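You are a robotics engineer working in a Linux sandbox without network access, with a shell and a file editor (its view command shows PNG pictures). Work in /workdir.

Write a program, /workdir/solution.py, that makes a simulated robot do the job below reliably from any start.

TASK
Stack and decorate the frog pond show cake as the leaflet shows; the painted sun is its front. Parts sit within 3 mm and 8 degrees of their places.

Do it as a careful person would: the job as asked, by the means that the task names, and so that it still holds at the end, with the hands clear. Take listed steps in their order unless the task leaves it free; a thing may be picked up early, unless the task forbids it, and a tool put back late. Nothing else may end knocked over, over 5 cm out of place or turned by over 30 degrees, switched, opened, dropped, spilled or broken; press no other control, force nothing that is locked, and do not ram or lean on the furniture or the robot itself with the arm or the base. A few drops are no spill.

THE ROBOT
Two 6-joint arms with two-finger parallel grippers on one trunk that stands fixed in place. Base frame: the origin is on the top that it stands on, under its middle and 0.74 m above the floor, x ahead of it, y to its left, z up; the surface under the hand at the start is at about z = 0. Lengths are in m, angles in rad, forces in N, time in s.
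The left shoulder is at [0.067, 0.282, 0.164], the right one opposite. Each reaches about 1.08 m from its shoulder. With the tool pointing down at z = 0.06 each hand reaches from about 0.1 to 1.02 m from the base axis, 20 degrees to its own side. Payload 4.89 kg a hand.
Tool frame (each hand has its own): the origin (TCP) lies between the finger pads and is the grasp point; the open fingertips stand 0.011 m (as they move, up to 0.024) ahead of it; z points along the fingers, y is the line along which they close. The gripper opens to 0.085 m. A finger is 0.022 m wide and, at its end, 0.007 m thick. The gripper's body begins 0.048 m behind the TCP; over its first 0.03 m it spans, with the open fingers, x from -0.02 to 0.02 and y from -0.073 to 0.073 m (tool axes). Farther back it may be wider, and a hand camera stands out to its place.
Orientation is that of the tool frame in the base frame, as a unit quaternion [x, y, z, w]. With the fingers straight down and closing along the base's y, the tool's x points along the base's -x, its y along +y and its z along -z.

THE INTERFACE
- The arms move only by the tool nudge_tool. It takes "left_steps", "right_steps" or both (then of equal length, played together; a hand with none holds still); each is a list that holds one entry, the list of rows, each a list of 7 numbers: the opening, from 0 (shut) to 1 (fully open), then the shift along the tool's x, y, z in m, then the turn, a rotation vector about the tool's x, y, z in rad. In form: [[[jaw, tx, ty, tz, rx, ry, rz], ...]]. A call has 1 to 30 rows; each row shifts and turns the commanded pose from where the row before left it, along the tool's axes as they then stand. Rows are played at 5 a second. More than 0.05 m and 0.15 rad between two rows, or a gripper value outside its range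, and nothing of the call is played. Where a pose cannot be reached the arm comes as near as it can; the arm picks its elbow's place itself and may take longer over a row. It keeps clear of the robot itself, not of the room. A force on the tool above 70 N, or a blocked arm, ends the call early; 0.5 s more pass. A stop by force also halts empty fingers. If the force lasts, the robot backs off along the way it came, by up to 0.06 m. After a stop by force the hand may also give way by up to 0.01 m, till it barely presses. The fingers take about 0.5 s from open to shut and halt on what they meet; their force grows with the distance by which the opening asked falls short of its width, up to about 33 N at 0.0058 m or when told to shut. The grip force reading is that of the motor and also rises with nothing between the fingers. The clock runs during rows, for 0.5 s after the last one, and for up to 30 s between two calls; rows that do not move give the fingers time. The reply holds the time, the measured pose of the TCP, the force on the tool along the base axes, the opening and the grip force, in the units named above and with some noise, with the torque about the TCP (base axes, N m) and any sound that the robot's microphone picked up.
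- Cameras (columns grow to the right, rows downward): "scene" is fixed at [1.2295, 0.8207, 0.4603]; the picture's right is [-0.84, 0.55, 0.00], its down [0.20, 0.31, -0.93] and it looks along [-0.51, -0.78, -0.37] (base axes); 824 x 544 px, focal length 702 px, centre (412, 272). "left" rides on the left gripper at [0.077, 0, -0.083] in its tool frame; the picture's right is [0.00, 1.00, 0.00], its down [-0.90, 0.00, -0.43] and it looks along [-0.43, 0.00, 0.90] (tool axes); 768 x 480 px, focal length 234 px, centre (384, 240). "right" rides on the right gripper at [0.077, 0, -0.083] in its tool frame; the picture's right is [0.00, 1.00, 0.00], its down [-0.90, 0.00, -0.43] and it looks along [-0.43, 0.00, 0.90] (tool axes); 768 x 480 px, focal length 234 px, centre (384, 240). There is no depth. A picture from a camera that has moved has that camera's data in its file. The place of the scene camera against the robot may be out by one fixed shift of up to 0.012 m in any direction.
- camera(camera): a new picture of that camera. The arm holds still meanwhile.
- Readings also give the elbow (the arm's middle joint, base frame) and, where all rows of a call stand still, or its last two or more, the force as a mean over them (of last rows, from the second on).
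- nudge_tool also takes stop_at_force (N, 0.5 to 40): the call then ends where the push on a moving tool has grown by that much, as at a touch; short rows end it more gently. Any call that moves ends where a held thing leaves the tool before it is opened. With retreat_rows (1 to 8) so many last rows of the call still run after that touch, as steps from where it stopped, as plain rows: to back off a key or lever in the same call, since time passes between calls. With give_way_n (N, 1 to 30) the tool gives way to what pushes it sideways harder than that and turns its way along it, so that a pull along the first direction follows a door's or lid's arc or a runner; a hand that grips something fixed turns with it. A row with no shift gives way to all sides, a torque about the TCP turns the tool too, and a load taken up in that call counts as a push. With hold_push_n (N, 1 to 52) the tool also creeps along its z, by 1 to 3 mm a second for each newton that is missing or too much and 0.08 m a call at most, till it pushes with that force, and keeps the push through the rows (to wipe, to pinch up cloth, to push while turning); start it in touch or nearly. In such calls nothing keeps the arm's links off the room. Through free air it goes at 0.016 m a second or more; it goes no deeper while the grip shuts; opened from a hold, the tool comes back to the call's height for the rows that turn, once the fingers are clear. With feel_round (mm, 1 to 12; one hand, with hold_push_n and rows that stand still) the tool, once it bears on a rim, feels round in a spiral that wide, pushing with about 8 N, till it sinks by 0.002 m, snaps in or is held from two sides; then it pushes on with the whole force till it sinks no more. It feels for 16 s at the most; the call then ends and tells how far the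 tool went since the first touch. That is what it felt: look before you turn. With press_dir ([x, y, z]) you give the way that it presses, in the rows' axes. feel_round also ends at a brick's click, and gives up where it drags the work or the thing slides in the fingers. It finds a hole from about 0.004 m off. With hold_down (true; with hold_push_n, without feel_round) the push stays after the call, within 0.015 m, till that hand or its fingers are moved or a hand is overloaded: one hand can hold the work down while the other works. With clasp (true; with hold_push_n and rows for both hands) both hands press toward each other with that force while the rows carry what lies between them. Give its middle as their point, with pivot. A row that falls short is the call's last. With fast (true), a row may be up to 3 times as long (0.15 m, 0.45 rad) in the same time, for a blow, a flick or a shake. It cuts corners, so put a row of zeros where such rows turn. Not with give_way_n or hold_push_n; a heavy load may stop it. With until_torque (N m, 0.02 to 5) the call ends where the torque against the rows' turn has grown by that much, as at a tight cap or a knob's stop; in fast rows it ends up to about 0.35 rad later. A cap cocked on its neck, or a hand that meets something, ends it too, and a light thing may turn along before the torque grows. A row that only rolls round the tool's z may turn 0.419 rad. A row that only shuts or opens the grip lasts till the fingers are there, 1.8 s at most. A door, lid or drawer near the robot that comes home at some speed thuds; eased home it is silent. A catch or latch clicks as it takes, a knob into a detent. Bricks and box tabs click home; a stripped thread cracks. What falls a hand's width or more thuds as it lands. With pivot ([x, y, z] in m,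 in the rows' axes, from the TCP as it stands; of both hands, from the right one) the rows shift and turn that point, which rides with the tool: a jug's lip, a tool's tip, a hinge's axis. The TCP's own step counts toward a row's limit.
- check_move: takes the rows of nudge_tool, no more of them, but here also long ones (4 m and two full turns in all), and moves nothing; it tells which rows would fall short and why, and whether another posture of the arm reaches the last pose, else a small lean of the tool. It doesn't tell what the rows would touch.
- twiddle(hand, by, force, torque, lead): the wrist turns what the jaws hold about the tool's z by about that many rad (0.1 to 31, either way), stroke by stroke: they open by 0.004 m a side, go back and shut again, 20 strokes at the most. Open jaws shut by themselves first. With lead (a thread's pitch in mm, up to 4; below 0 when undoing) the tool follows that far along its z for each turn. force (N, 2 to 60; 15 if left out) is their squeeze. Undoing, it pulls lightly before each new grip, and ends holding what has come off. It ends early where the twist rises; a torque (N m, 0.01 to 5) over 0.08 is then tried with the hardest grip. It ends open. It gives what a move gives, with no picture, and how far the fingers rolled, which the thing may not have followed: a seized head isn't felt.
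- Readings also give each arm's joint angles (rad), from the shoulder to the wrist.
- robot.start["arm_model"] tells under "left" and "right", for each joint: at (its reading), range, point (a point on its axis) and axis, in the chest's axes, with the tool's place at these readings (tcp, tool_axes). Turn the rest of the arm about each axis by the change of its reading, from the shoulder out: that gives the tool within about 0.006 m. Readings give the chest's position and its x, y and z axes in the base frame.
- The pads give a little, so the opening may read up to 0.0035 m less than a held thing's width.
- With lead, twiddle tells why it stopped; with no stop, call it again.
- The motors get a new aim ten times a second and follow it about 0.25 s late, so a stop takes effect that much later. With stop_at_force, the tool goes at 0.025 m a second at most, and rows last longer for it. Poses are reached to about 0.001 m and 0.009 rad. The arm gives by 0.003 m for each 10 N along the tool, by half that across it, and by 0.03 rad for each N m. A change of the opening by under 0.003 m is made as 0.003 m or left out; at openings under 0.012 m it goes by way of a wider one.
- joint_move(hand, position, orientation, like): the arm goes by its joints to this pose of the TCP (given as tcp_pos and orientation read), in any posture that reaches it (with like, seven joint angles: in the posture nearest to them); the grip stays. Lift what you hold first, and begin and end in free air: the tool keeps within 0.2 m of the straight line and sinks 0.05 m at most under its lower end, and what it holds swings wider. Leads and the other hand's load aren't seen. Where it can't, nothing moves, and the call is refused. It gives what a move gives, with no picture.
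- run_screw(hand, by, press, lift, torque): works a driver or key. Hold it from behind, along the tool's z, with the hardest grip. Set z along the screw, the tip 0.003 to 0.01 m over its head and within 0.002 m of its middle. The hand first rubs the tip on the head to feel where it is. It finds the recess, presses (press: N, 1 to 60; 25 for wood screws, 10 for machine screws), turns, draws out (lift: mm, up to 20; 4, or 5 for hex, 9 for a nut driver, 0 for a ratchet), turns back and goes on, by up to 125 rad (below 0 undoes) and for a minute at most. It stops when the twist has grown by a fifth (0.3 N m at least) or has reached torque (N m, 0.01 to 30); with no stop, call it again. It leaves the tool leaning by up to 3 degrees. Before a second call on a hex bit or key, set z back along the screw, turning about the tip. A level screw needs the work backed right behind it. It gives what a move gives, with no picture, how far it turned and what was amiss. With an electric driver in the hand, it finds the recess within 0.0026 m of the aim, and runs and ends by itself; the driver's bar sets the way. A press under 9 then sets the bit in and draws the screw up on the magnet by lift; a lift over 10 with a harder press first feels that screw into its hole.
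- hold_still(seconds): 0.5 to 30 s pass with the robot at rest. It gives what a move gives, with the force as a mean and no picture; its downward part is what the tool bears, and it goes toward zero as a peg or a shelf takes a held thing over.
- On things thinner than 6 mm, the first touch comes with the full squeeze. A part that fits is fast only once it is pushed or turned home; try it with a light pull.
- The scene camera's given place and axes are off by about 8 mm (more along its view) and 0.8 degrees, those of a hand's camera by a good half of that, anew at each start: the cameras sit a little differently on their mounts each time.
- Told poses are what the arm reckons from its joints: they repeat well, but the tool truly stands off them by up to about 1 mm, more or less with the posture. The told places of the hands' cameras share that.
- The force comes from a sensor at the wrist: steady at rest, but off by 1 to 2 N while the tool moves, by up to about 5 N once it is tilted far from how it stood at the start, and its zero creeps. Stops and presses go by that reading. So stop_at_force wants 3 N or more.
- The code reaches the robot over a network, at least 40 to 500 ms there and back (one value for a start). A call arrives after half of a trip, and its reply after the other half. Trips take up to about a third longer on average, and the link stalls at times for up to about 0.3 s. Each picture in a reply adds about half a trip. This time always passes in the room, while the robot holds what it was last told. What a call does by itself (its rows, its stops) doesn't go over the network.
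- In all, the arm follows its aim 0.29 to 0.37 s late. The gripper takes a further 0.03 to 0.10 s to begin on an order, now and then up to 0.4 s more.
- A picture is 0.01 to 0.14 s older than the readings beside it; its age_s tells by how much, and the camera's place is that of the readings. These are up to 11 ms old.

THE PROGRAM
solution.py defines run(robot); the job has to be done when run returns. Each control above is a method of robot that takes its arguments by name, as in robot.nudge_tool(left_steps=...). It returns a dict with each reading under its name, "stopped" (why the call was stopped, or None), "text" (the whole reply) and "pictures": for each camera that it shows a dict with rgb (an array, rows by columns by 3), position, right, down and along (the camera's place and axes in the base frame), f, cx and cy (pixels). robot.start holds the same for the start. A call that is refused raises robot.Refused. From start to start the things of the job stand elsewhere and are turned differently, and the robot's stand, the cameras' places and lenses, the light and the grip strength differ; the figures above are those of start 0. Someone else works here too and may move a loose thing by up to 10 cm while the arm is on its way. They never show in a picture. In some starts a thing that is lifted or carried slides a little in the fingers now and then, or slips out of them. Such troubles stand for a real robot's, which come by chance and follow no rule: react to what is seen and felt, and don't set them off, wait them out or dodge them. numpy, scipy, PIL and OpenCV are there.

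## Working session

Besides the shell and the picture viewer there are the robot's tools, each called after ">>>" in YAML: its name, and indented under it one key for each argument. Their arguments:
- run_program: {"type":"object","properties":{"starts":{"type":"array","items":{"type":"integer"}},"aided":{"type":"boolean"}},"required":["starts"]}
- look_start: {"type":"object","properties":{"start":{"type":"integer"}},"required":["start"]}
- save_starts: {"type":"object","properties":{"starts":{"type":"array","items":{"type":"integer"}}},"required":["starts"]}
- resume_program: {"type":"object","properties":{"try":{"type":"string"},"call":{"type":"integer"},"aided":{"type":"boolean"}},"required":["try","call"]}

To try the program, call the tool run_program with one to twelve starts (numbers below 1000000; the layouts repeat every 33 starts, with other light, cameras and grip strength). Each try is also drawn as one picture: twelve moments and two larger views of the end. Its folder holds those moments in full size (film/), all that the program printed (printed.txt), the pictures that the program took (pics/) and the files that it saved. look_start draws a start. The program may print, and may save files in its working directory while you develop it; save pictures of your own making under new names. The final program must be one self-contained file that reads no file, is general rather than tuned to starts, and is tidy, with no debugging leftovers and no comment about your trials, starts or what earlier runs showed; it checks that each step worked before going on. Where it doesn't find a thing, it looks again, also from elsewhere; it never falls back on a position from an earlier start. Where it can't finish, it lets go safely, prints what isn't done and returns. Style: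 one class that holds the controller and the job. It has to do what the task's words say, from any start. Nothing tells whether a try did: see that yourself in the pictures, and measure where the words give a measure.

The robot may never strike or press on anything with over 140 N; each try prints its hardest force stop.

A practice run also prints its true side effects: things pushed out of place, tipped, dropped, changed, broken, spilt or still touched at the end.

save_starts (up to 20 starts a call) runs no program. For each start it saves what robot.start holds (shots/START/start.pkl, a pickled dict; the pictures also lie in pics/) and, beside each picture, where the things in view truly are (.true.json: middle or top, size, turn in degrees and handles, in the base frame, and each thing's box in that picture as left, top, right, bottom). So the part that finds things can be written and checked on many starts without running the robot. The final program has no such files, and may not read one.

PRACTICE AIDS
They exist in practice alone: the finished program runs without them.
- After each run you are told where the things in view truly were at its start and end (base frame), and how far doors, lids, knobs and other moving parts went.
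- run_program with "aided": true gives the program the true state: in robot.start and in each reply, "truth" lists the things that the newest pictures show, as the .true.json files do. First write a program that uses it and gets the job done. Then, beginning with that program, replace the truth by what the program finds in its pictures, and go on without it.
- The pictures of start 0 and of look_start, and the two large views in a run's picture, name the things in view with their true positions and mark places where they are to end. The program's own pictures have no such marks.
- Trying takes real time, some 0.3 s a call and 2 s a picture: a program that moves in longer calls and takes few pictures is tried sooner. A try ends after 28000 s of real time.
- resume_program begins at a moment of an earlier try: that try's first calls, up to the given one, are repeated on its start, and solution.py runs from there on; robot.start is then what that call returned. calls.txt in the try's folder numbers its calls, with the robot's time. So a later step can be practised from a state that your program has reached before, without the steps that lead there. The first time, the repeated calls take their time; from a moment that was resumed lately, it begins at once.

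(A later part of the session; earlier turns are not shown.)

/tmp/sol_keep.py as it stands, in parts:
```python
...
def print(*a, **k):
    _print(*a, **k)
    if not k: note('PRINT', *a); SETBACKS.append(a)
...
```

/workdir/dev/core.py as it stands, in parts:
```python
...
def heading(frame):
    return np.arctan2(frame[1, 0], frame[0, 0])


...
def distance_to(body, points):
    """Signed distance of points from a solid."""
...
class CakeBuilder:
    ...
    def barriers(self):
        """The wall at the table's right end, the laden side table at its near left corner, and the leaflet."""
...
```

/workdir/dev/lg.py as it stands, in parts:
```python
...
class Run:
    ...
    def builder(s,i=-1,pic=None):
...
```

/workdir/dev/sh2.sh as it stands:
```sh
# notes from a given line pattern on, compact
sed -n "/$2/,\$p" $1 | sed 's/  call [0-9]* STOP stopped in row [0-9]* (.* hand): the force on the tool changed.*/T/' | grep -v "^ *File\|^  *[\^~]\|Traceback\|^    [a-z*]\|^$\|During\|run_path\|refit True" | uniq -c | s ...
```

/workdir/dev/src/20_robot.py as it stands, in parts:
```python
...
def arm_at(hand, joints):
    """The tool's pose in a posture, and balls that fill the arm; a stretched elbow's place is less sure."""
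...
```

```bash
cd /workdir/dev; cat hooks.py; wc -l ../runs/025_start131/notes.txt; sh sh2.sh ../runs/025_start131/notes.txt "." 200 | tail -130; cat ../runs/025_start131/printed.txt | tail -30
```

```text
# ---- practice hooks
import pickle, time, traceback
np.set_printoptions(precision=4, suppress=True, linewidth=200)
KINDS = {k.name: k for k, _ in STOCK}
LOG = []; SETBACKS = []
def note(*a):
    with open('notes.txt', 'a') as f: print(*a, file=f)
def snapshot(b):
    ps = [{**vars(p), 'kind': p.kind.name} for p in b.parts]
    for p in ps:
        p.pop('site', None)
    return pickle.loads(pickle.dumps(dict(parts=ps, held={h: next((i for i, p in enumerate(b.parts) if p is b.held[h]), None) for h in HANDS},
        reading={k: v for k, v in b.reading.items() if k not in ('pictures', 'text', 'arm_model')},
        **{k: getattr(b, k) for k in ('opening', 'mount', 'offset', 'cake', 'table', 'leaflet', 'boards', 'marks', 'unseen', 'mishaps')})))
class Spy:
    def __init__(s, r): s.r = r; s.n = 0; s.start = r.start; s.Refused = r.Refused
    def __getattr__(s, k):
        def f(**kw):
            if s.b.reading['time'] > 2100 or len(SETBACKS) > 11: raise RuntimeError('practice cap')
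            o = getattr(s.r, k)(**kw); s.n += 1
            if k == 'camera':
                P = dict(o['pictures'][kw['camera']]); P.pop('rgb')
                LOG.append(dict(n=s.n, hand=kw['camera'], pic=P, by=[f.name for f in traceback.extract_stack()[-5:-1]], state=snapshot(s.b)))
            elif o.get('stopped'): note('  call', s.n, 'STOP', o['stopped'])
            return o
        return f
def run(robot):
    spy = Spy(robot); b = spy.b = CakeBuilder(spy)
    t = time.process_time()
    try:
        main(b)
    except Exception:
        note(traceback.format_exc()); print(traceback.format_exc()[-300:])
    finally:
        LOG.append(dict(n=spy.n, hand=None, state=snapshot(b))); pickle.dump(LOG, open('log.pkl', 'wb'))
        note('cpu', round(time.process_time() - t), 'sim', b.reading['time'], 'calls', spy.n, 'pics', len(LOG))
def traced(name, after):
    f = getattr(CakeBuilder, name)
    def g(self, *a, **k):
        pre = dict(cake=self.cake and self.cake.frame.copy(), ih={h: p and p.in_hand.copy() for h, p in self.held.items()}, n=self.robot.n)
        if name == 'aim': pre['base'] = a[0].base.frame.copy()
        o = f(self, *a, **k); after(self, o, pre, *a); return o
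    setattr(CakeBuilder, name, g)
mm = lambda v: (np.asarray(v) * 1e3).round(1)
dg = lambda f: round(np.degrees(angle_between(Z, f[:3, 2])), 1)
traced("pick", lambda b, o, pre, pl: (lambda h, p: note(f'PICK {pre["n"]}-{b.robot.n} pic{len(LOG)-1}', h, p.kind.name, mm(p.frame[:3, 3]), dg(p.frame), 'sc', round(p.score, 2), 'lean', round(180 - dg(p.in_hand)), 'spin', round(np.degrees(np.arctan2(p.in_hand[1, 1], p.in_hand[1, 0]))), 'gap', mm(b.gap(h)), 'Fz', round(b.force(h)[2], 1)))(pl.hand, pl.part))
traced("check_grip", lambda b, o, pre, h, v, *fl: note(f'  grip pic{len(LOG)-1}', mm((b.held[h].in_hand - pre['ih'][h])[:3, 3]), np.degrees(turn_of(b.held[h].in_hand[:3, :3] @ pre['ih'][h][:3, :3].T)).round(1), 'sc', round(b.held[h].score, 2)))
traced('aim', lambda b, o, pre, s, v: note('  aim', o, mm((s.base.frame - pre['base'])[:3, 3])))
traced('insert', lambda b, o, pre, h, home, d, sh: note('  in', mm((b.tool(h) - home)[:3, 3]), 'F', b.force(h).round(1), 'calls', b.robot.n - pre['n']))
traced('find_cake_again', lambda b, o, pre, h, v: note('CAKE', b.robot.n, mm((b.cake.frame - pre['cake'])[:3, 3])))
traced('forget', lambda b, o, pre, p: note('FORGET', b.robot.n, f'pic{len(LOG)-1}', p.kind.name, mm(p.frame[:3, 3]), round(p.score, 2)))
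traced('confirm', lambda b, o, pre, h, p, s: note('  conf', b.known(p), f'pic{len(LOG)-1}', round(p.score, 2), mm((inverse(s.base.frame @ s.seat) @ p.frame)[:3, 3]), 'cake' if s.base is b.cake else 'BOARD', 't', round(b.reading['time'])))
traced('refit', lambda b, o, pre, p, v: note('  refit', o, p.kind.name, f'pic{len(LOG)-1}', mm(p.frame[:3, 3]), dg(p.frame), round(p.score, 2)))
traced('search', lambda b, o, pre, s, v: note('SEARCH', b.robot.n, f'pic{len(LOG)-1}', 'missing', [k.name for k in b.missing()], 't', round(b.reading['time'])))
traced("choose", lambda b, o, pre, s: note("NOPLAN") if o is None else note('CHOOSE', o.hand, o.part.kind.name, mm(o.part.frame[:3, 3]), dg(o.part.frame), 'cost', round(o.cost, 2), 'cake' if o.sites[0].base is b.cake else 'BOARD' if o.sites[0].depth else 'TABLE', 'cpu', round(time.process_time())))
_print = print
def print(*a, **k):
    _print(*a, **k)
    if not k: note('PRINT', *a); SETBACKS.append(a)
traced('push_leaflet', lambda b, o, pre, h, st, d: note('LEAFLET', h, d, mm((b.leaflet.frame - b.leaflet.home)[:3, 3]), round(np.degrees(heading(b.leaflet.frame) - heading(b.leaflet.home)), 1), b.leaflet.doubt))
traced('unblock', lambda b, o, pre, s: note('UNBLOCK', o.hand, 'fine' if b.fine else '', 'GRAB' if o.widths[1] == OPEN else '', round(o.cost, 1), 'cpu', round(time.process_time())))
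222 ../runs/025_start131/notes.txt
FORGET 38 pic16 lily pad [568.9 472.    1. ] 0.75
FORGET 42 pic18 water lily [703.7 459.9  -0.4] 0.54
FORGET 46 pic20 frog [765.  441.4   1.3] 0.64
SEARCH 46 pic20 missing [] t 132
CHOOSE right pillar [ 637.9 -305.9    1.2] 1.1 cost 0.12 cake cpu 43
PICK 46-58 pic22 right pillar [ 637.9 -307.2    0. ] 0.0 sc 0.91 lean 0 spin 90 gap 19.2 Fz -0.3
  grip pic23 [ 0.  -0.3  0.1] [ 0.1  0.  -0. ] sc 0.96
  aim True [-0.2  0.1  0.1]
  in [0.4 0.2 0. ] F [ 0.1 -0.8  4.1] calls 6
  conf True pic24 0.97 [ 0. -0.  0.] cake t 182
CHOOSE right pillar [ 775.7 -245.     1. ] 1.1 cost 0.02 cake cpu 44
PICK 69-78 pic26 right pillar [ 775.8 -245.8    0. ] 0.0 sc 0.91 lean 0 spin 90 gap 20.3 Fz -0.6
  grip pic27 [-0.  -0.4  1.3] [0. 0. 0.] sc 0.94
  aim True [ 0.1 -0.4 -0. ]
T;  in [ 0.2  0.3 -1.2] F [1.5 0.4 0.9] calls 7
  conf True pic28 0.96 [0. 0. 0.] cake t 222
CHOOSE right pillar [ 757.  -137.7    0.7] 1.5 cost 0.06 cake cpu 45
PICK 90-99 pic30 right pillar [ 756.9 -139.     0. ] 0.0 sc 0.92 lean 0 spin 90 gap 19.5 Fz -0.9
  grip pic31 [ 0.  -0.7  1.1] [ 0.2 -0.  -0. ] sc 0.93
  aim True [-0.1  0.2 -0.1]
  in [ 0.1  0.2 -0.7] F [ 0.9 -0.2  2.7] calls 6
  conf True pic32 0.94 [ 0. -0.  0.] cake t 260
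CHOOSE right pillar [760.5  -9.9   1.2] 0.6 cost 0.05 cake cpu 46
PICK 110-120 pic34 right pillar [760.9  -9.8   0. ] 0.0 sc 0.94 lean 0 spin 90 gap 20.0 Fz -0.8
  grip pic35 [-0.  -0.4  1.2] [0.1 0.  0. ] sc 0.94
  aim True [0.1 0.1 0. ]
T;  in [-0.2  0.4 -1.1] F [ 1.2 -0.5  0.8] calls 6
  conf True pic36 0.93 [-0. -0.  0.] cake t 300
CHOOSE left lily pad [762.9  79.2   0.2] 1.3 cost 2.18 cake cpu 50
PICK 131-143 pic38 left lily pad [762.4  78.8   0. ] 0.0 sc 0.91 lean 15 spin 90 gap 30.1 Fz 0.0
  grip pic39 [0.  0.1 0. ] [ 0.1  0.  -0. ] sc 0.96
  aim True [ 0.1 -0.2  0.1]
  in [-0.5 -0.2  2.8] F [-0.5  0.4  0.1] calls 6
  conf True pic40 0.95 [-0.  0.  0.] cake t 356
CHOOSE left lily pad [785.2 206.8  -0.2] 5.4 cost 2.93 cake cpu 60
PICK 154-165 pic42 left lily pad [783.4 206.4   0. ] 0.0 sc 0.9 lean 30 spin 90 gap 30.4 Fz -0.3
  grip pic43 [ 0.3 -0.5  0.5] [ 0.  0. -0.] sc 0.95
  aim True [ 0.2  0.7 -0.1]
  in [0.1 0.2 2.6] F [-0.3 -1.2 -0.8] calls 6
  conf True pic44 0.95 [0. 0. 0.] cake t 407
CHOOSE left lily pad [569.3 471.8   0.1] 0.3 cost 2.17 cake cpu 70
PICK 176-185 pic46 left lily pad [569.8 472.    0. ] 0.0 sc 0.89 lean 15 spin 90 gap 30.1 Fz -0.6
  grip pic47 [-0.   0.2 -0. ] [-0. -0.  0.] sc 0.94
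  aim True [-0.1 -0.7  0.1]
  in [0.1 0.1 1.2] F [-0.3  0.1  1.1] calls 6
  conf True pic48 0.93 [ 0. -0.  0.] cake t 459
CHOOSE left water lily [406.9  32.8  -0.4] 6.7 cost 1.17 cake cpu 82
PICK 196-207 pic50 left water lily [410.2  32.7   0. ] 0.0 sc 0.79 lean 0 spin 90 gap 27.5 Fz 0.1
  grip pic51 [ 0.  -0.1  0.5] [-0.1  0.   0. ] sc 0.76
  aim True [-0.9  0.1 -0. ]
T;  in [-0.5  0.1 -0.9] F [-0.3 -0.6  0.9] calls 7
  conf True pic52 0.71 [-0.  0.  0.] cake t 518
CHOOSE left water lily [436.5 225.7   0.5] 9.5 cost 1.2 cake cpu 98
PICK 219-230 pic54 left water lily [440.7 222.    0. ] 0.0 sc 0.78 lean 0 spin 90 gap 27.5 Fz -0.1
  grip pic55 [-0.  -0.9 -0.4] [ 0.1 -0.  -0. ] sc 0.73
  aim True [ 0.8  0.2 -0.3]
  in [-0.2  0.1  9.5] F [ 0.1 -0.1  0.1] calls 6
  conf True pic56 0.63 [-0.  0.  0.] cake t 573
CHOOSE left water lily [704.5 454.5  -0.8] 7.7 cost 13.85 cake cpu 109
PICK 241-251 pic58 left water lily [700.7 455.3   0. ] 0.0 sc 0.67 lean 30 spin 90 gap 27.5 Fz -0.7
  grip pic59 [-0.7 -0.4 -1.3] [-0. -0.  0.] sc 0.53
  aim True [0.7 0.  0. ]
  in [-0.6 -0.3  5.8] F [-1.   0.1  1.1] calls 6
  conf True pic61 0.6 [0. 0. 0.] cake t 625
CHOOSE left bulrush [524.7 222.3   8.7] 0.5 cost 0.05 cake cpu 113
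PICK 265-276 pic63 left bulrush [525.1 221.1   8.9] 0.0 sc 0.84 lean 0 spin 90 gap 12.5 Fz -0.1
  grip pic64 [-0. -0.  1.] [0. 0. 0.] sc 0.71
  aim True [-1. -0.  0.]
T;  in [-0.1  0.4 -0.9] F [ 0.1 -0.2  1.1] calls 7
  conf True pic65 0.74 [-0. -0.  0.] cake t 666
CHOOSE left bulrush [522.9 284.2   8.2] 0.9 cost 0.08 cake cpu 115
PICK 288-299 pic67 left bulrush [523.6 283.1   8.9] 0.0 sc 0.84 lean 0 spin 90 gap 12.5 Fz 0.2
  grip pic68 [-0. -0.  1.] [0. 0. 0.] sc 0.73
  aim True [ 0.2 -0.   0.1]
T;  in [-0.4 -0.1 -0.9] F [0.5 0.  1.3] calls 7
  conf True pic69 0.73 [ 0. -0.  0.] cake t 707
CHOOSE left bulrush [522.1 346.7   6.4] 0.9 cost 0.08 cake cpu 116
PICK 311-321 pic71 left bulrush [522.4 344.8   8.9] 0.0 sc 0.85 lean 0 spin 90 gap 12.5 Fz 0.1
  grip pic72 [-0.   0.1  0.7] [-0. -0. -0.] sc 0.73
  aim True [-0.2 -0.1 -0. ]
T;  in [ 0.1  0.1 -0.6] F [ 0.8 -0.1  1.6] calls 7
  conf True pic73 0.72 [-0. -0.  0.] cake t 749
CHOOSE right middle tier [ 550.8 -418.1    1.7] 10.9 cost 0.32 cake cpu 118
PICK 333-342 pic75 right middle tier [ 550.6 -412.2    0.8] 0.0 sc 0.91 lean 30 spin 105 gap 12.0 Fz -3.7
  aim True [-0.3  0.3  0.1]
  grip pic77 [-1.   0.   1.8] [-0.  0. -0.] sc 0.91
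T;PRINT setback: the part bears too early
  aim True [-0.   0.1  0.1]
  grip pic79 [ 1.1 -0.5 -1.9] [0.1 0.  0. ] sc 0.91
T;PRINT setback: the part bears too early
  aim True [0.  0.3 0.1]
  grip pic81 [-1.1  0.5  1.9] [-0.1  0.  -0. ] sc 0.93
T;  in [ 0.1 -0.1  2.2] F [0.2 0.1 1.5] calls 6
  conf True pic82 0.96 [0. 0. 0.] cake t 861
CHOOSE right small tier [ 744.5 -374.     1. ] 1.5 cost 0.36 cake cpu 122
PICK 381-390 pic84 right small tier [ 745.9 -375.1    0. ] 0.0 sc 0.96 lean 15 spin 165 gap 53.1 Fz -1.3
  grip pic85 [ 0.1 -0.2 -0.4] [-0.  0. -0.] sc 0.91
  aim True [ 0.5 -0.9  0. ]
  in [0.7 0.5 0.5] F [0.2 0.  2.9] calls 6
  conf True pic86 0.96 [ 0.  0. -0.] cake t 906
CHOOSE left frog [764.1 440.9  -0.6] 1.4 cost 30.97 BOARD cpu 128
PRINT setback: the left hand has no clear way
CHOOSE left frog [764.4 440.3   0. ] 0.0 cost 9.87 cake cpu 143
PRINT setback: the left hand has no clear way
CHOOSE left frog [764.3 440.3   0. ] 0.0 cost 16.94 cake cpu 163
PRINT setback: the left hand has no clear way
CHOOSE left frog [764.5 440.2   0. ] 0.0 cost 24.11 cake cpu 181
PRINT setback: the left hand has no clear way
CHOOSE left frog [764.3 440.2   0. ] 0.0 cost 31.41 cake cpu 201
PRINT setback: the left hand has no clear way
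CHOOSE left frog [764.4 440.1   0. ] 0.0 cost 38.76 cake cpu 222
PRINT setback: the left hand has no clear way
CHOOSE left frog [764.5 440.2   0. ] 0.0 cost 45.28 BOARD cpu 247
PRINT setback: the left hand has no clear way
CHOOSE left frog [764.5 440.3   0. ] 0.0 cost 46.45 cake cpu 266
PRINT setback: the left hand has no clear way
CHOOSE left frog [764.3 440.3   0. ] 0.0 cost 53.26 BOARD cpu 290
PRINT setback: the left hand has no clear way
CHOOSE left frog [764.3 440.4   0. ] 0.0 cost 54.1 cake cpu 308
PRINT setback: the left hand has no clear way
        **{hand + "_steps": [[[float(value) for value in (jaw, *row)] for row in rows]]}, **options)
RuntimeError: practice cap
PRINT ^^^^^^^^^^^^^^^^^^^^^^^^^^^^^^^^^^^^^^^^^^^^^^^^^^
RuntimeError: practice cap
cpu 324 sim 1130.4 calls 431 pics 98
setback: the part bears too early
setback: the part bears too early
setback: the left hand has no clear way
setback: the left hand has no clear way
setback: the left hand has no clear way
setback: the left hand has no clear way
setback: the left hand has no clear way
setback: the left hand has no clear way
setback: the left hand has no clear way
setback: the left hand has no clear way
setback: the left hand has no clear way
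setback: the left hand has no clear way
^^^^^^^^^^^^^^^^^^^^^^^^^^^^^^^^^^^^^^^^^^^^^^^^^^
  File "solution.py", line 2261, in f
    if s.b.reading['time'] > 2100 or len(SETBACKS) > 11: raise RuntimeError('practice cap')
                                                         ^^^^^^^^^^^^^^^^^^^^^^^^^^^^^^^^^^
RuntimeError: practice cap
```

```bash
cd /workdir/dev; cat lg.py; cat e2.py; cat e3.py; cat e12.py; ls ../runs/025_start131 | head -30
```

```text
from core import *
import core,pickle,glob,json,os,sys,time
from PIL import Image
from vu import sheet
np.set_printoptions(precision=4,suppress=True,linewidth=200)
KINDS={k.name:k for k,_ in STOCK}
class Fake:
    def __init__(s,st,pic): s.start=st['reading'];s.pic=pic
    def camera(s,camera): return {'pictures':{camera:s.pic}}
class Run:
    def __init__(s,name):
        s.dir=sorted(glob.glob(f'/workdir/runs/{name}'))[-1];s.L=pickle.load(open(s.dir+'/log.pkl','rb'))
        s.files=sorted((f for f in glob.glob(s.dir+'/pics/*.png') if not os.path.basename(f).startswith('000_')),key=lambda f:int(os.path.basename(f).split('_')[0]))
    def builder(s,i=-1,pic=None):
        st=pickle.loads(pickle.dumps(s.L[i]['state']));b=CakeBuilder(Fake(st,pic))
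        for k in('opening','mount','offset','cake','table','leaflet','boards','marks','unseen','mishaps'):
            if k in st: setattr(b,k,st[k])
        if isinstance(b.leaflet,np.ndarray): b.leaflet=Record(frame=b.leaflet,doubt=0.002)
        b.parts=[Record(**{**p,'kind':KINDS[p['kind']]}) for p in st['parts']]
        if b.leaflet and not hasattr(b.leaflet,"home"): b.leaflet.home=b.leaflet.frame
        b.held={h:None if j is None else b.parts[j] for h,j in st['held'].items()}
        return b
    def rgb(s,i): return np.array(Image.open(s.files[i]).convert('RGB'))
    def view(s,i):
        e=s.L[i];pic=dict(e['pic'],rgb=s.rgb(i));b=s.builder(i,pic);f=s.L[-1]['state'];b.mount,b.offset=f['mount'],f['offset']
        v=b.look(e['hand']) if e['hand']!='scene' else view_of(pic);v.rgb=pic['rgb'];v.hand=e['hand']
        if e['hand']!='scene': v.tool=b.tool(e['hand'])
        return v
def outline(v,parts=(),bodies=(),k=2):
    im=cv2.resize(v.rgb,None,fx=k,fy=k,interpolation=cv2.INTER_CUBIC)
    def poly(P,c):
        if ((P-v.frame[:3,3])@v.frame[:3,2]).min()<0.02: return
        px=(project(v,P)+.5)*k-.5;cv2.polylines(im,[cv2.convexHull((np.clip(px,-3000,3000)*8).astype(np.int32))],True,c,1,cv2.LINE_AA,3)
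    for p in parts:
        for sh in p.kind.shapes: poly(carry(p.frame,sh[0]),(0,0,255))
    for b in bodies:
        h=b.half;poly(carry(b.frame,np.vstack([ring(h[0],-h[1]),ring(h[0],h[1])]) if len(h)==2 else h*(2*np.indices((2,2,2)).reshape(3,-1).T-1)),(255,0,0))
    return im
def crop(v,pt,size=0.05,parts=(),px=300):
    c=project(v,pt);r=size*v.f/np.linalg.norm(pt-v.frame[:3,3]);k=px/(2*r)
    w=Record(frame=v.frame,f=v.f*k,centre=(v.centre-c)*k+px/2)
    w.rgb=cv2.warpAffine(v.rgb,np.array([[k,0,px/2-k*c[0]],[0,k,px/2-k*c[1]]]),(px,px),flags=cv2.INTER_CUBIC)
    return outline(w,parts,k=1)
def deg(f): return round(np.degrees(angle_between(Z,f[:3,2])),1)
def tri(obs):
    A=np.zeros((3,3));b=np.zeros(3)
    for v,px in obs:
        d=sight(v,np.array(px,float));M=np.eye(3)-np.outer(d,d);A+=M;b+=M@v.frame[:3,3]
    return np.linalg.solve(A,b)
def panel(v,p,bodies,floor=-1,px=192):
    m=carry(p.frame,p.kind.middle);w=window_on(v,m,p.kind.radius+8*MM,p.kind.colours,bodies)
    warp=lens(v)@v.frame[:3,:3].T@w.frame[:3,:3]@np.linalg.inv(lens(w))
    rgb=cv2.warpPerspective(v.rgb,warp,(192,192),flags=cv2.INTER_CUBIC|cv2.WARP_INVERSE_MAP);rgb=(255*(rgb/255.)**0.7).astype(np.uint8)
    def c(a): a=np.dstack([a,np.zeros((WINDOW,WINDOW,3))])[...,:3];return cv2.resize((a*200).astype(np.uint8)+(50*(1-w.counts.min(2)))[...,None].astype(np.uint8),(192,192),interpolation=cv2.INTER_LINEAR)
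    return cv2.resize(np.vstack([rgb,c(w.seen),c(drawn(w,p.kind,p.frame,floor))]),(px,3*px))
def truth(start):
    T=[]
    for f in glob.glob(f'/workdir/shots/{start%33}/pics/*.true.json'):
        for t in json.load(open(f))['things']:
            if not any(t['name']==u['name'] and t['centre']==u['centre'] for u in T): T.append(t)
    return T
def picks(r):
    """(pic index of last pick view, hand, kind) from the notes"""
    import re
    return [(int(m[1]),m[2],m[3].strip()) for m in re.finditer(r'PICK \S+ pic(\d+) (\w+) ([a-z ]+)\[',open(r.dir+'/notes.txt').read())]
from lg import *
def why(b,hand,origin,goal):
    start, end, room = joints_for(hand, origin, slack=True), joints_for(hand, goal), b.room_for(hand)
    ends = [room(start), room(end)];print('ends',ends[0][1],ends[1][1],start,end)
    for height in (0.0, 0.1, 0.16, 0.21, 0.26, 0.32, 0.38, 0.45):
        for k,joints in enumerate(joint_path([start, raised(hand, start, height), raised(hand, end, height), end])):
            tool, free = room(joints)
            needed = np.min([np.full(2, 0.012)] + [had + 0.15 * np.linalg.norm((tool - at)[:3, 3]) for at, had in ends], axis=0)
            if (free < needed - MM).any() or not within_limits(joints, slack=True):
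                S=b.bodies();arm=arm_at(hand,joints)[1];D=np.array([distance_to(s,arm[:,:3])-arm[:,3] for s in S]);i,j=np.unravel_index(D.argmin(),D.shape)
                hb=balls_at(tool,b.present_balls(hand));D2=np.array([(distance_to(s,hb[:,:3])-hb[:,3]).min() for s in S])
                print(height,k,free,needed,within_limits(joints,True),joints[:3],'arm',i,j,'hand',D2.argmin(),S[D2.argmin()].frame[:3,3]);break
        else: print(height,'ok')
if __name__=='__main__':
    r=Run('022_start98')
    b=r.builder(76);b.mishaps={'left':[],'right':[]}
    S=b.steps()[2][0];S=[s for s in S if not any(p.placed and p.kind is s.kind and sits_in(p,s) for p in b.parts)]
    pl=b.choose(S);print(pl.cost,180-deg(pl.in_hand));b.opening['left']=pl.opening
    why(b,'left',b.tool('left'),backed(pl.tool,HOVER))
from lg import *
r=Run(sys.argv[1]);b=r.builder(-1)
n=[len(e['state']['mishaps']['left'])+len(e['state']['mishaps']['right']) for e in r.L]
for i in range(1,len(n)):
  if n[i]>n[i-1]:
    b=r.builder(i)
    for h in HANDS:
      for j in b.mishaps[h][len(r.L[i-1]['state']['mishaps'][h]):]:
        if len(j)<6: print(i,h,j);continue
        S=b.bodies();t,arm=arm_at(h,j);D=np.array([distance_to(s,arm[:,:3])-arm[:,3] for s in S]);a,k=np.unravel_index(D.argmin(),D.shape);print(i,h,j,t[:3,3],a,k,round(D.min(),4),arm[k],b.leaflet.frame[:2,3])
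from e2 import *
r=Run('022_start98');b=r.builder(80)
S=b.barriers()
print('     ',' '.join('%4.1f'%x for x in np.arange(0,1.11,0.1)))
for lean in np.arange(-0.5,1.11,0.1):
    row=[]
    for be in np.arange(0,1.11,0.1):
        arm=arm_at('left',np.array([be,lean,1.5,0,0,0]))[1][:47];row.append(min((distance_to(s,arm[:,:3])-arm[:,3]).min() for s in S))
    print('%5.1f'%lean,' '.join('%4d'%(x*1e3) for x in row))
calls.txt
film
film.png
log.pkl
notes.txt
pics
printed.txt
solution.py
```

```bash
cd /workdir/dev; cat > f1.py <<'E'
from e2 import *
r=Run('025_start131')
for i in range(86,len(r.L)):
    e=r.L[i];st=e['state'];print(i,e['n'],e['hand'],e.get('by'),np.array(st['reading']['left_tcp_pos']),np.array(st['reading']['left_joint angles']),len(st['mishaps']['left']))
b=r.builder(-1)
print(b.leaflet.frame[:3,3],np.degrees(heading(b.leaflet.frame)),b.leaflet.doubt)
for j in b.mishaps['left']: print(j)
S=b.barriers()
print('     ',' '.join('%4.1f'%x for x in np.arange(0,1.11,0.1)))
for lean in np.arange(-0.5,1.11,0.1):
    row=[]
    for be in np.arange(0,1.11,0.1):
        arm=arm_at('left',np.array([be,lean,1.5,0,0,0]))[1][:47];row.append(min((distance_to(s,arm[:,:3])-arm[:,3]).min() for s in S))
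    print('%5.1f'%lean,' '.join('%4d'%(x*1e3) for x in row))
E
python f1.py
```

```text
86 401 right ['g', 'confirm', 'watch', 'look'] [0.4003 0.4187 0.4185] [-0.4   -0.4    0.     1.7    1.304  1.573 -0.398] 0
87 404 left ['g', 'pick', 'watch', 'look'] [0.7168 0.448  0.1331] [-0.258  0.358  0.     1.953  2.812  1.543  0.855] 0
88 407 left ['g', 'pick', 'watch', 'look'] [0.7168 0.448  0.1331] [-0.258  0.358  0.     1.953  2.81   1.543  0.855] 2
89 410 left ['g', 'pick', 'watch', 'look'] [0.7168 0.4479 0.1331] [-0.255  0.36   0.     1.955  2.819  1.552  0.855] 4
90 413 left ['g', 'pick', 'watch', 'look'] [0.7158 0.4481 0.1338] [-0.257  0.356  0.     1.951  2.801  1.548  0.853] 6
91 416 left ['g', 'pick', 'watch', 'look'] [0.7167 0.4478 0.1338] [-0.258  0.358  0.     1.955  2.813  1.543  0.855] 8
92 419 left ['g', 'pick', 'watch', 'look'] [0.7166 0.4478 0.1326] [-0.257  0.36   0.     1.95   2.803  1.548  0.855] 10
93 422 left ['g', 'pick', 'watch', 'look'] [0.7169 0.4488 0.1337] [-0.257  0.36   0.     1.955  2.82   1.552  0.853] 12
94 425 left ['g', 'pick', 'watch', 'look'] [0.7167 0.448  0.1337] [-0.258  0.358  0.     1.955  2.813  1.543  0.855] 14
95 428 left ['g', 'pick', 'watch', 'look'] [0.7158 0.4482 0.1336] [-0.257  0.356  0.     1.951  2.801  1.548  0.853] 16
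96 431 left ['g', 'pick', 'watch', 'look'] [0.7167 0.4479 0.1336] [-0.257  0.358  0.     1.948  2.801  1.548  0.855] 18
97 431 None None [0.7167 0.4479 0.1336] [-0.257  0.358  0.     1.948  2.801  1.548  0.855] 20
[0.3427 0.0639 0.    ] -2.2690453637983112 0.0021679224490357696
[0.4664 1.1492 0.6229]
[ 0.4288  1.104   0.7627  0.9094 -0.5872 -0.432 ]
[0.5356 0.979  1.    ]
[ 0.499   0.9634  1.0917  0.8007 -0.7696 -0.5936]
[0.535  0.9808 0.9965]
[ 0.4999  0.9606  1.0979  0.798  -0.7725 -0.5975]
[0.5341 0.9833 0.991 ]
[ 0.4994  0.962   1.0949  0.7992 -0.7712 -0.5959]
[0.5347 0.981  0.9958]
[ 0.4987  0.964   1.0904  0.8018 -0.7685 -0.5922]
[0.537  0.9743 1.0102]
[ 0.4991  0.9622  1.0944  0.7995 -0.7708 -0.5953]
[0.4746 1.1652 0.5969]
[ 0.4451  1.0867  0.7961  0.9082 -0.6219 -0.4266]
[0.5356 0.9792 0.9998]
[ 0.5006  0.959   1.1016  0.7959 -0.7747 -0.6005]
[0.4743 1.1663 0.5947]
[ 0.4462  1.1027  0.7773  0.9122 -0.6147 -0.4197]
[0.5382 0.9717 1.0157]
[ 0.5005  0.9596  1.1001  0.7972 -0.7733 -0.5987]
       0.0  0.1  0.2  0.3  0.4  0.5  0.6  0.7  0.8  0.9  1.0  1.1
 -0.5   88   75   65   51   37   23   11    2   -2   -3   -2   -3
 -0.4   88   75   65   51   37   23   11    2   -2   -3   -2    0
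 -0.3   88   75   65   51   37   23   11    2   -2   -3   -2    2
 -0.2   88   75   65   51   37   23   11    2   -2   -3   -2    2
 -0.1   88   75   62   49   36   23   11    2   -2   -3   -2    2
 -0.0   81   68   55   42   30   19   10    2   -2   -3   -2    2
  0.1   74   61   47   35   23   14    6    2   -2   -3   -2    2
  0.2   64   51   38   26   16    8    4    2   -2   -3   -2    2
  0.3   51   38   27   16    7    3    3    2   -2   -3   -2    2
  0.4   37   25   14    6    0    0    2    2   -2   -3   -2    2
  0.5   22   11    1   -3   -4   -1    3    2   -2   -3   -2    2
  0.6    7   -2   -9  -11   -7    0    4    2   -2   -3   -2    2
  0.7   -7  -17  -19  -15   -6    2    6    2   -2   -3   -2    2
  0.8  -24  -31  -24  -14   -4    3    8    2   -2   -3   -2    2
  0.9  -41  -37  -23  -12   -1    4   10    2   -2   -3   -2    2
  1.0  -48  -36  -22   -9    0    6   11    2   -2   -3   -2    2
  1.1  -49  -35  -20   -7    3    8   11    2   -2   -3   -2    2
```

View /workdir/runs/025_start131/film.png

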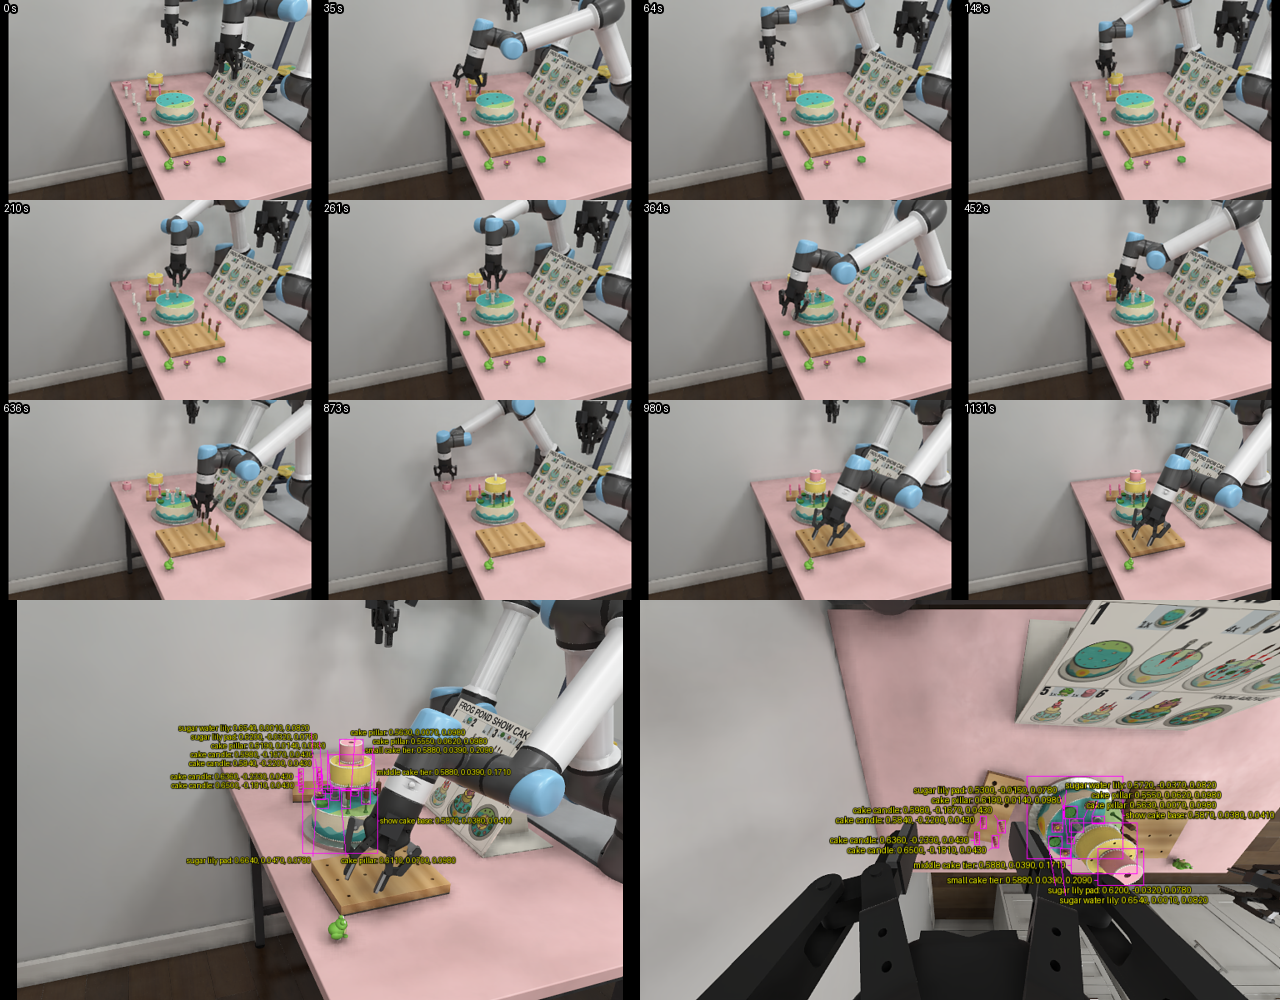

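```bash
cd /workdir/dev; grep -c "no clear way" ../runs/*/notes.txt | grep -v ":0"; cat > f2.py <<'E'
from e2 import *
r=Run('025_start131')
for i in range(55,63):
    e=r.L[i];st=e['state'];print(i,e['n'],e['hand'],e.get('by'),np.array(st['reading']['left_tcp_pos']),np.array(st['reading']['left_joint angles']),len(st['mishaps']['left']))
E
python f2.py; grep -n "mishaps\|shun" src/*.py; cat dry.py; cat dryall.sh
```

```text
../runs/009_start0/notes.txt:2
../runs/019_start65/notes.txt:9
../runs/022_start68/notes.txt:1
../runs/022_start98/notes.txt:4
../runs/025_start131/notes.txt:12
55 232 left ['carry_out', 'deliver', 'put', 'look'] [0.5107 0.0282 0.1648] [0.49  0.3   0.    1.7   2.    1.574 1.66 ] 0
56 241 left ['g', 'confirm', 'watch', 'look'] [0.51   0.0297 0.1548] [0.489 0.307 0.    1.717 2.025 1.574 1.658] 0
57 243 left ['g', 'pick', 'watch', 'look'] [0.6814 0.4678 0.1332] [-0.297  0.312  0.     1.869  2.429  1.56   0.846] 0
58 245 left ['g', 'pick', 'watch', 'look'] [0.6828 0.4236 0.074 ] [-0.061  0.475  0.     1.922  2.702  1.997  0.932] 0
59 254 left ['carry_out', 'deliver', 'put', 'look'] [0.6398 0.0072 0.1616] [0.435 0.424 0.    1.773 2.721 1.585 0.03 ] 0
60 263 left ['g', 'confirm', 'watch', 'look'] [0.6223 0.015  0.1426] [0.435 0.417 0.    1.854 2.801 1.587 0.031] 0
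61 265 left ['g', 'confirm', 'look_at', 'look'] [0.6781 0.013  0.1892] [0.4   0.614 0.    1.161 1.77  1.569 0.899] 0
62 267 left ['g', 'pick', 'watch', 'look'] [0.5466 0.2449 0.1334] [0.082 0.161 0.    1.969 2.128 1.569 0.876] 0
src/60_motion.py:23:        self.mishaps = {hand: [] for hand in HANDS}
src/60_motion.py:121:            shunned = sum(3 * np.exp(-((joints[:len(bad)] - bad) ** 2).sum() / 0.06) for bad in self.mishaps[hand])
src/60_motion.py:123:            cost = max(cost, strain(hand, joints) + cramped + shunned)
src/60_motion.py:126:    def shun(self, hand, tool, count=6):
src/60_motion.py:129:        self.mishaps[hand] += [joints[:count]] if joints is not None else []
src/60_motion.py:158:            self.shun(hand, self.tool(hand))
src/60_motion.py:233:        self.shun(hand, goal, 3)
src/80_job.py:477:                    self.shun(hand, self.tool(hand))
src/80_job.py:499:        """Take a part where a plan says; a grip that does not get it onto the cake is shunned."""
src/80_job.py:505:                self.shun(plan.hand, plan.tool)
from wl import *
SAVE=1
def dry(w,edit=None):
    b=world(w);out=[];T=time.process_time()
    if edit: edit(b)
    for h in HANDS: b.reading[h+'_tcp_pos']=b.parking(h)[:3,3];b.reading[h+'_orientation']=[0,1,0,0]
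    for ns,(sites,b.marks) in enumerate(b.steps()):
        k=sites[0].kind
        for n in range(4+len(sites)):
            S=b.vacant(sites)
            if not S: break
            t=time.process_time()
            b.fine=False;pl=b.choose(S)
            if pl is None:
                pl=b.last_resort(S)
                if pl is None:
                    def push(hand,start,way): b.leaflet.frame=pushed(b.leaflet.frame,HANDS[hand],way);out.append('PUSH%s%s'%(hand[0],way[:2].round(3)))
                    b.push_leaflet=push
                    if b.move_leaflet(S): pl=b.last_resort(S)
                if pl: out.append('GRAB' if pl.widths[1]==OPEN else 'FINE' if b.fine else 'ok')
            if pl is None:
                if SAVE: pickle.dump(dict(step=ns,parts=[{**vars(p),'kind':p.kind.name} for p in b.parts]),open(f'/workdir/dev/stuck{w}_{k.name[:5].strip()}.pkl','wb'))
                L=[p for p in b.loose() if p.kind is k]
                out.append('**NO %s %s t%.0f'%(k.name,[(p.frame[:2,3].round(2).tolist(),int(deg(p.frame))) for p in L[:3]],time.process_time()-t))
                for p,s in zip(L,S): p.frame=s.base.frame@s.seat
                b.vacant(sites);break
            t=time.process_time()-t;p=pl.part
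            c,site,seat=min(((b.place_cost(pl.hand,s,seat,pl.in_hand,packed(b.bodies(p)),1.2*MM),s,seat) for s,seat in seats_of(pl.sites)),key=lambda x:x[0])
            where='' if site.base is b.cake else 'BOARD' if site.depth else 'TABLE'
            if pl.cost>5 or where or t>10 or b.fine: out.append('%s %s%s d%d l%d c%.0f%s%s'%(pl.hand[0],k.name[-6:],where,deg(p.frame),180-deg(pl.in_hand),pl.cost,' sh' if c[1]>0.006 else '',' t%.0f'%t if t>10 else ''))
            p.frame=seat
            if where=='TABLE':
                t=min((0,*k.lying),key=lambda t:abs(t-deg(seat)));a=seat[:3,2];c=carry(seat,Z*k.seen_at)
                f=pose(c,turn(Z*np.arctan2(a[1],a[0]))@turn(Y*np.radians(t)))@pose(-Z*k.seen_at);p.frame=shifted(f,-Z*lowest(k,f))
        else: out.append('**LOOP '+k.name)
    print(w,'x%.2f'%b.cake.frame[0,3],' | '.join(out).replace('[','').replace(']',''),'cpu',round(time.process_time()-T),flush=True)
if __name__=='__main__':
    for w in sys.argv[1:]: dry(int(w))
export OMP_NUM_THREADS=1 OPENBLAS_NUM_THREADS=1
echo ${@:-1 7 24 25 26 28 31 32 17 8 29 2 3 4 5 6 9 10 11 12 13 16 19 20 21 22 23 27 30} | tr ' ' '\n' | xargs -P2 -n1 python dry.py 2>&1 | sort -n | cut -c1-260 | tail -32
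```

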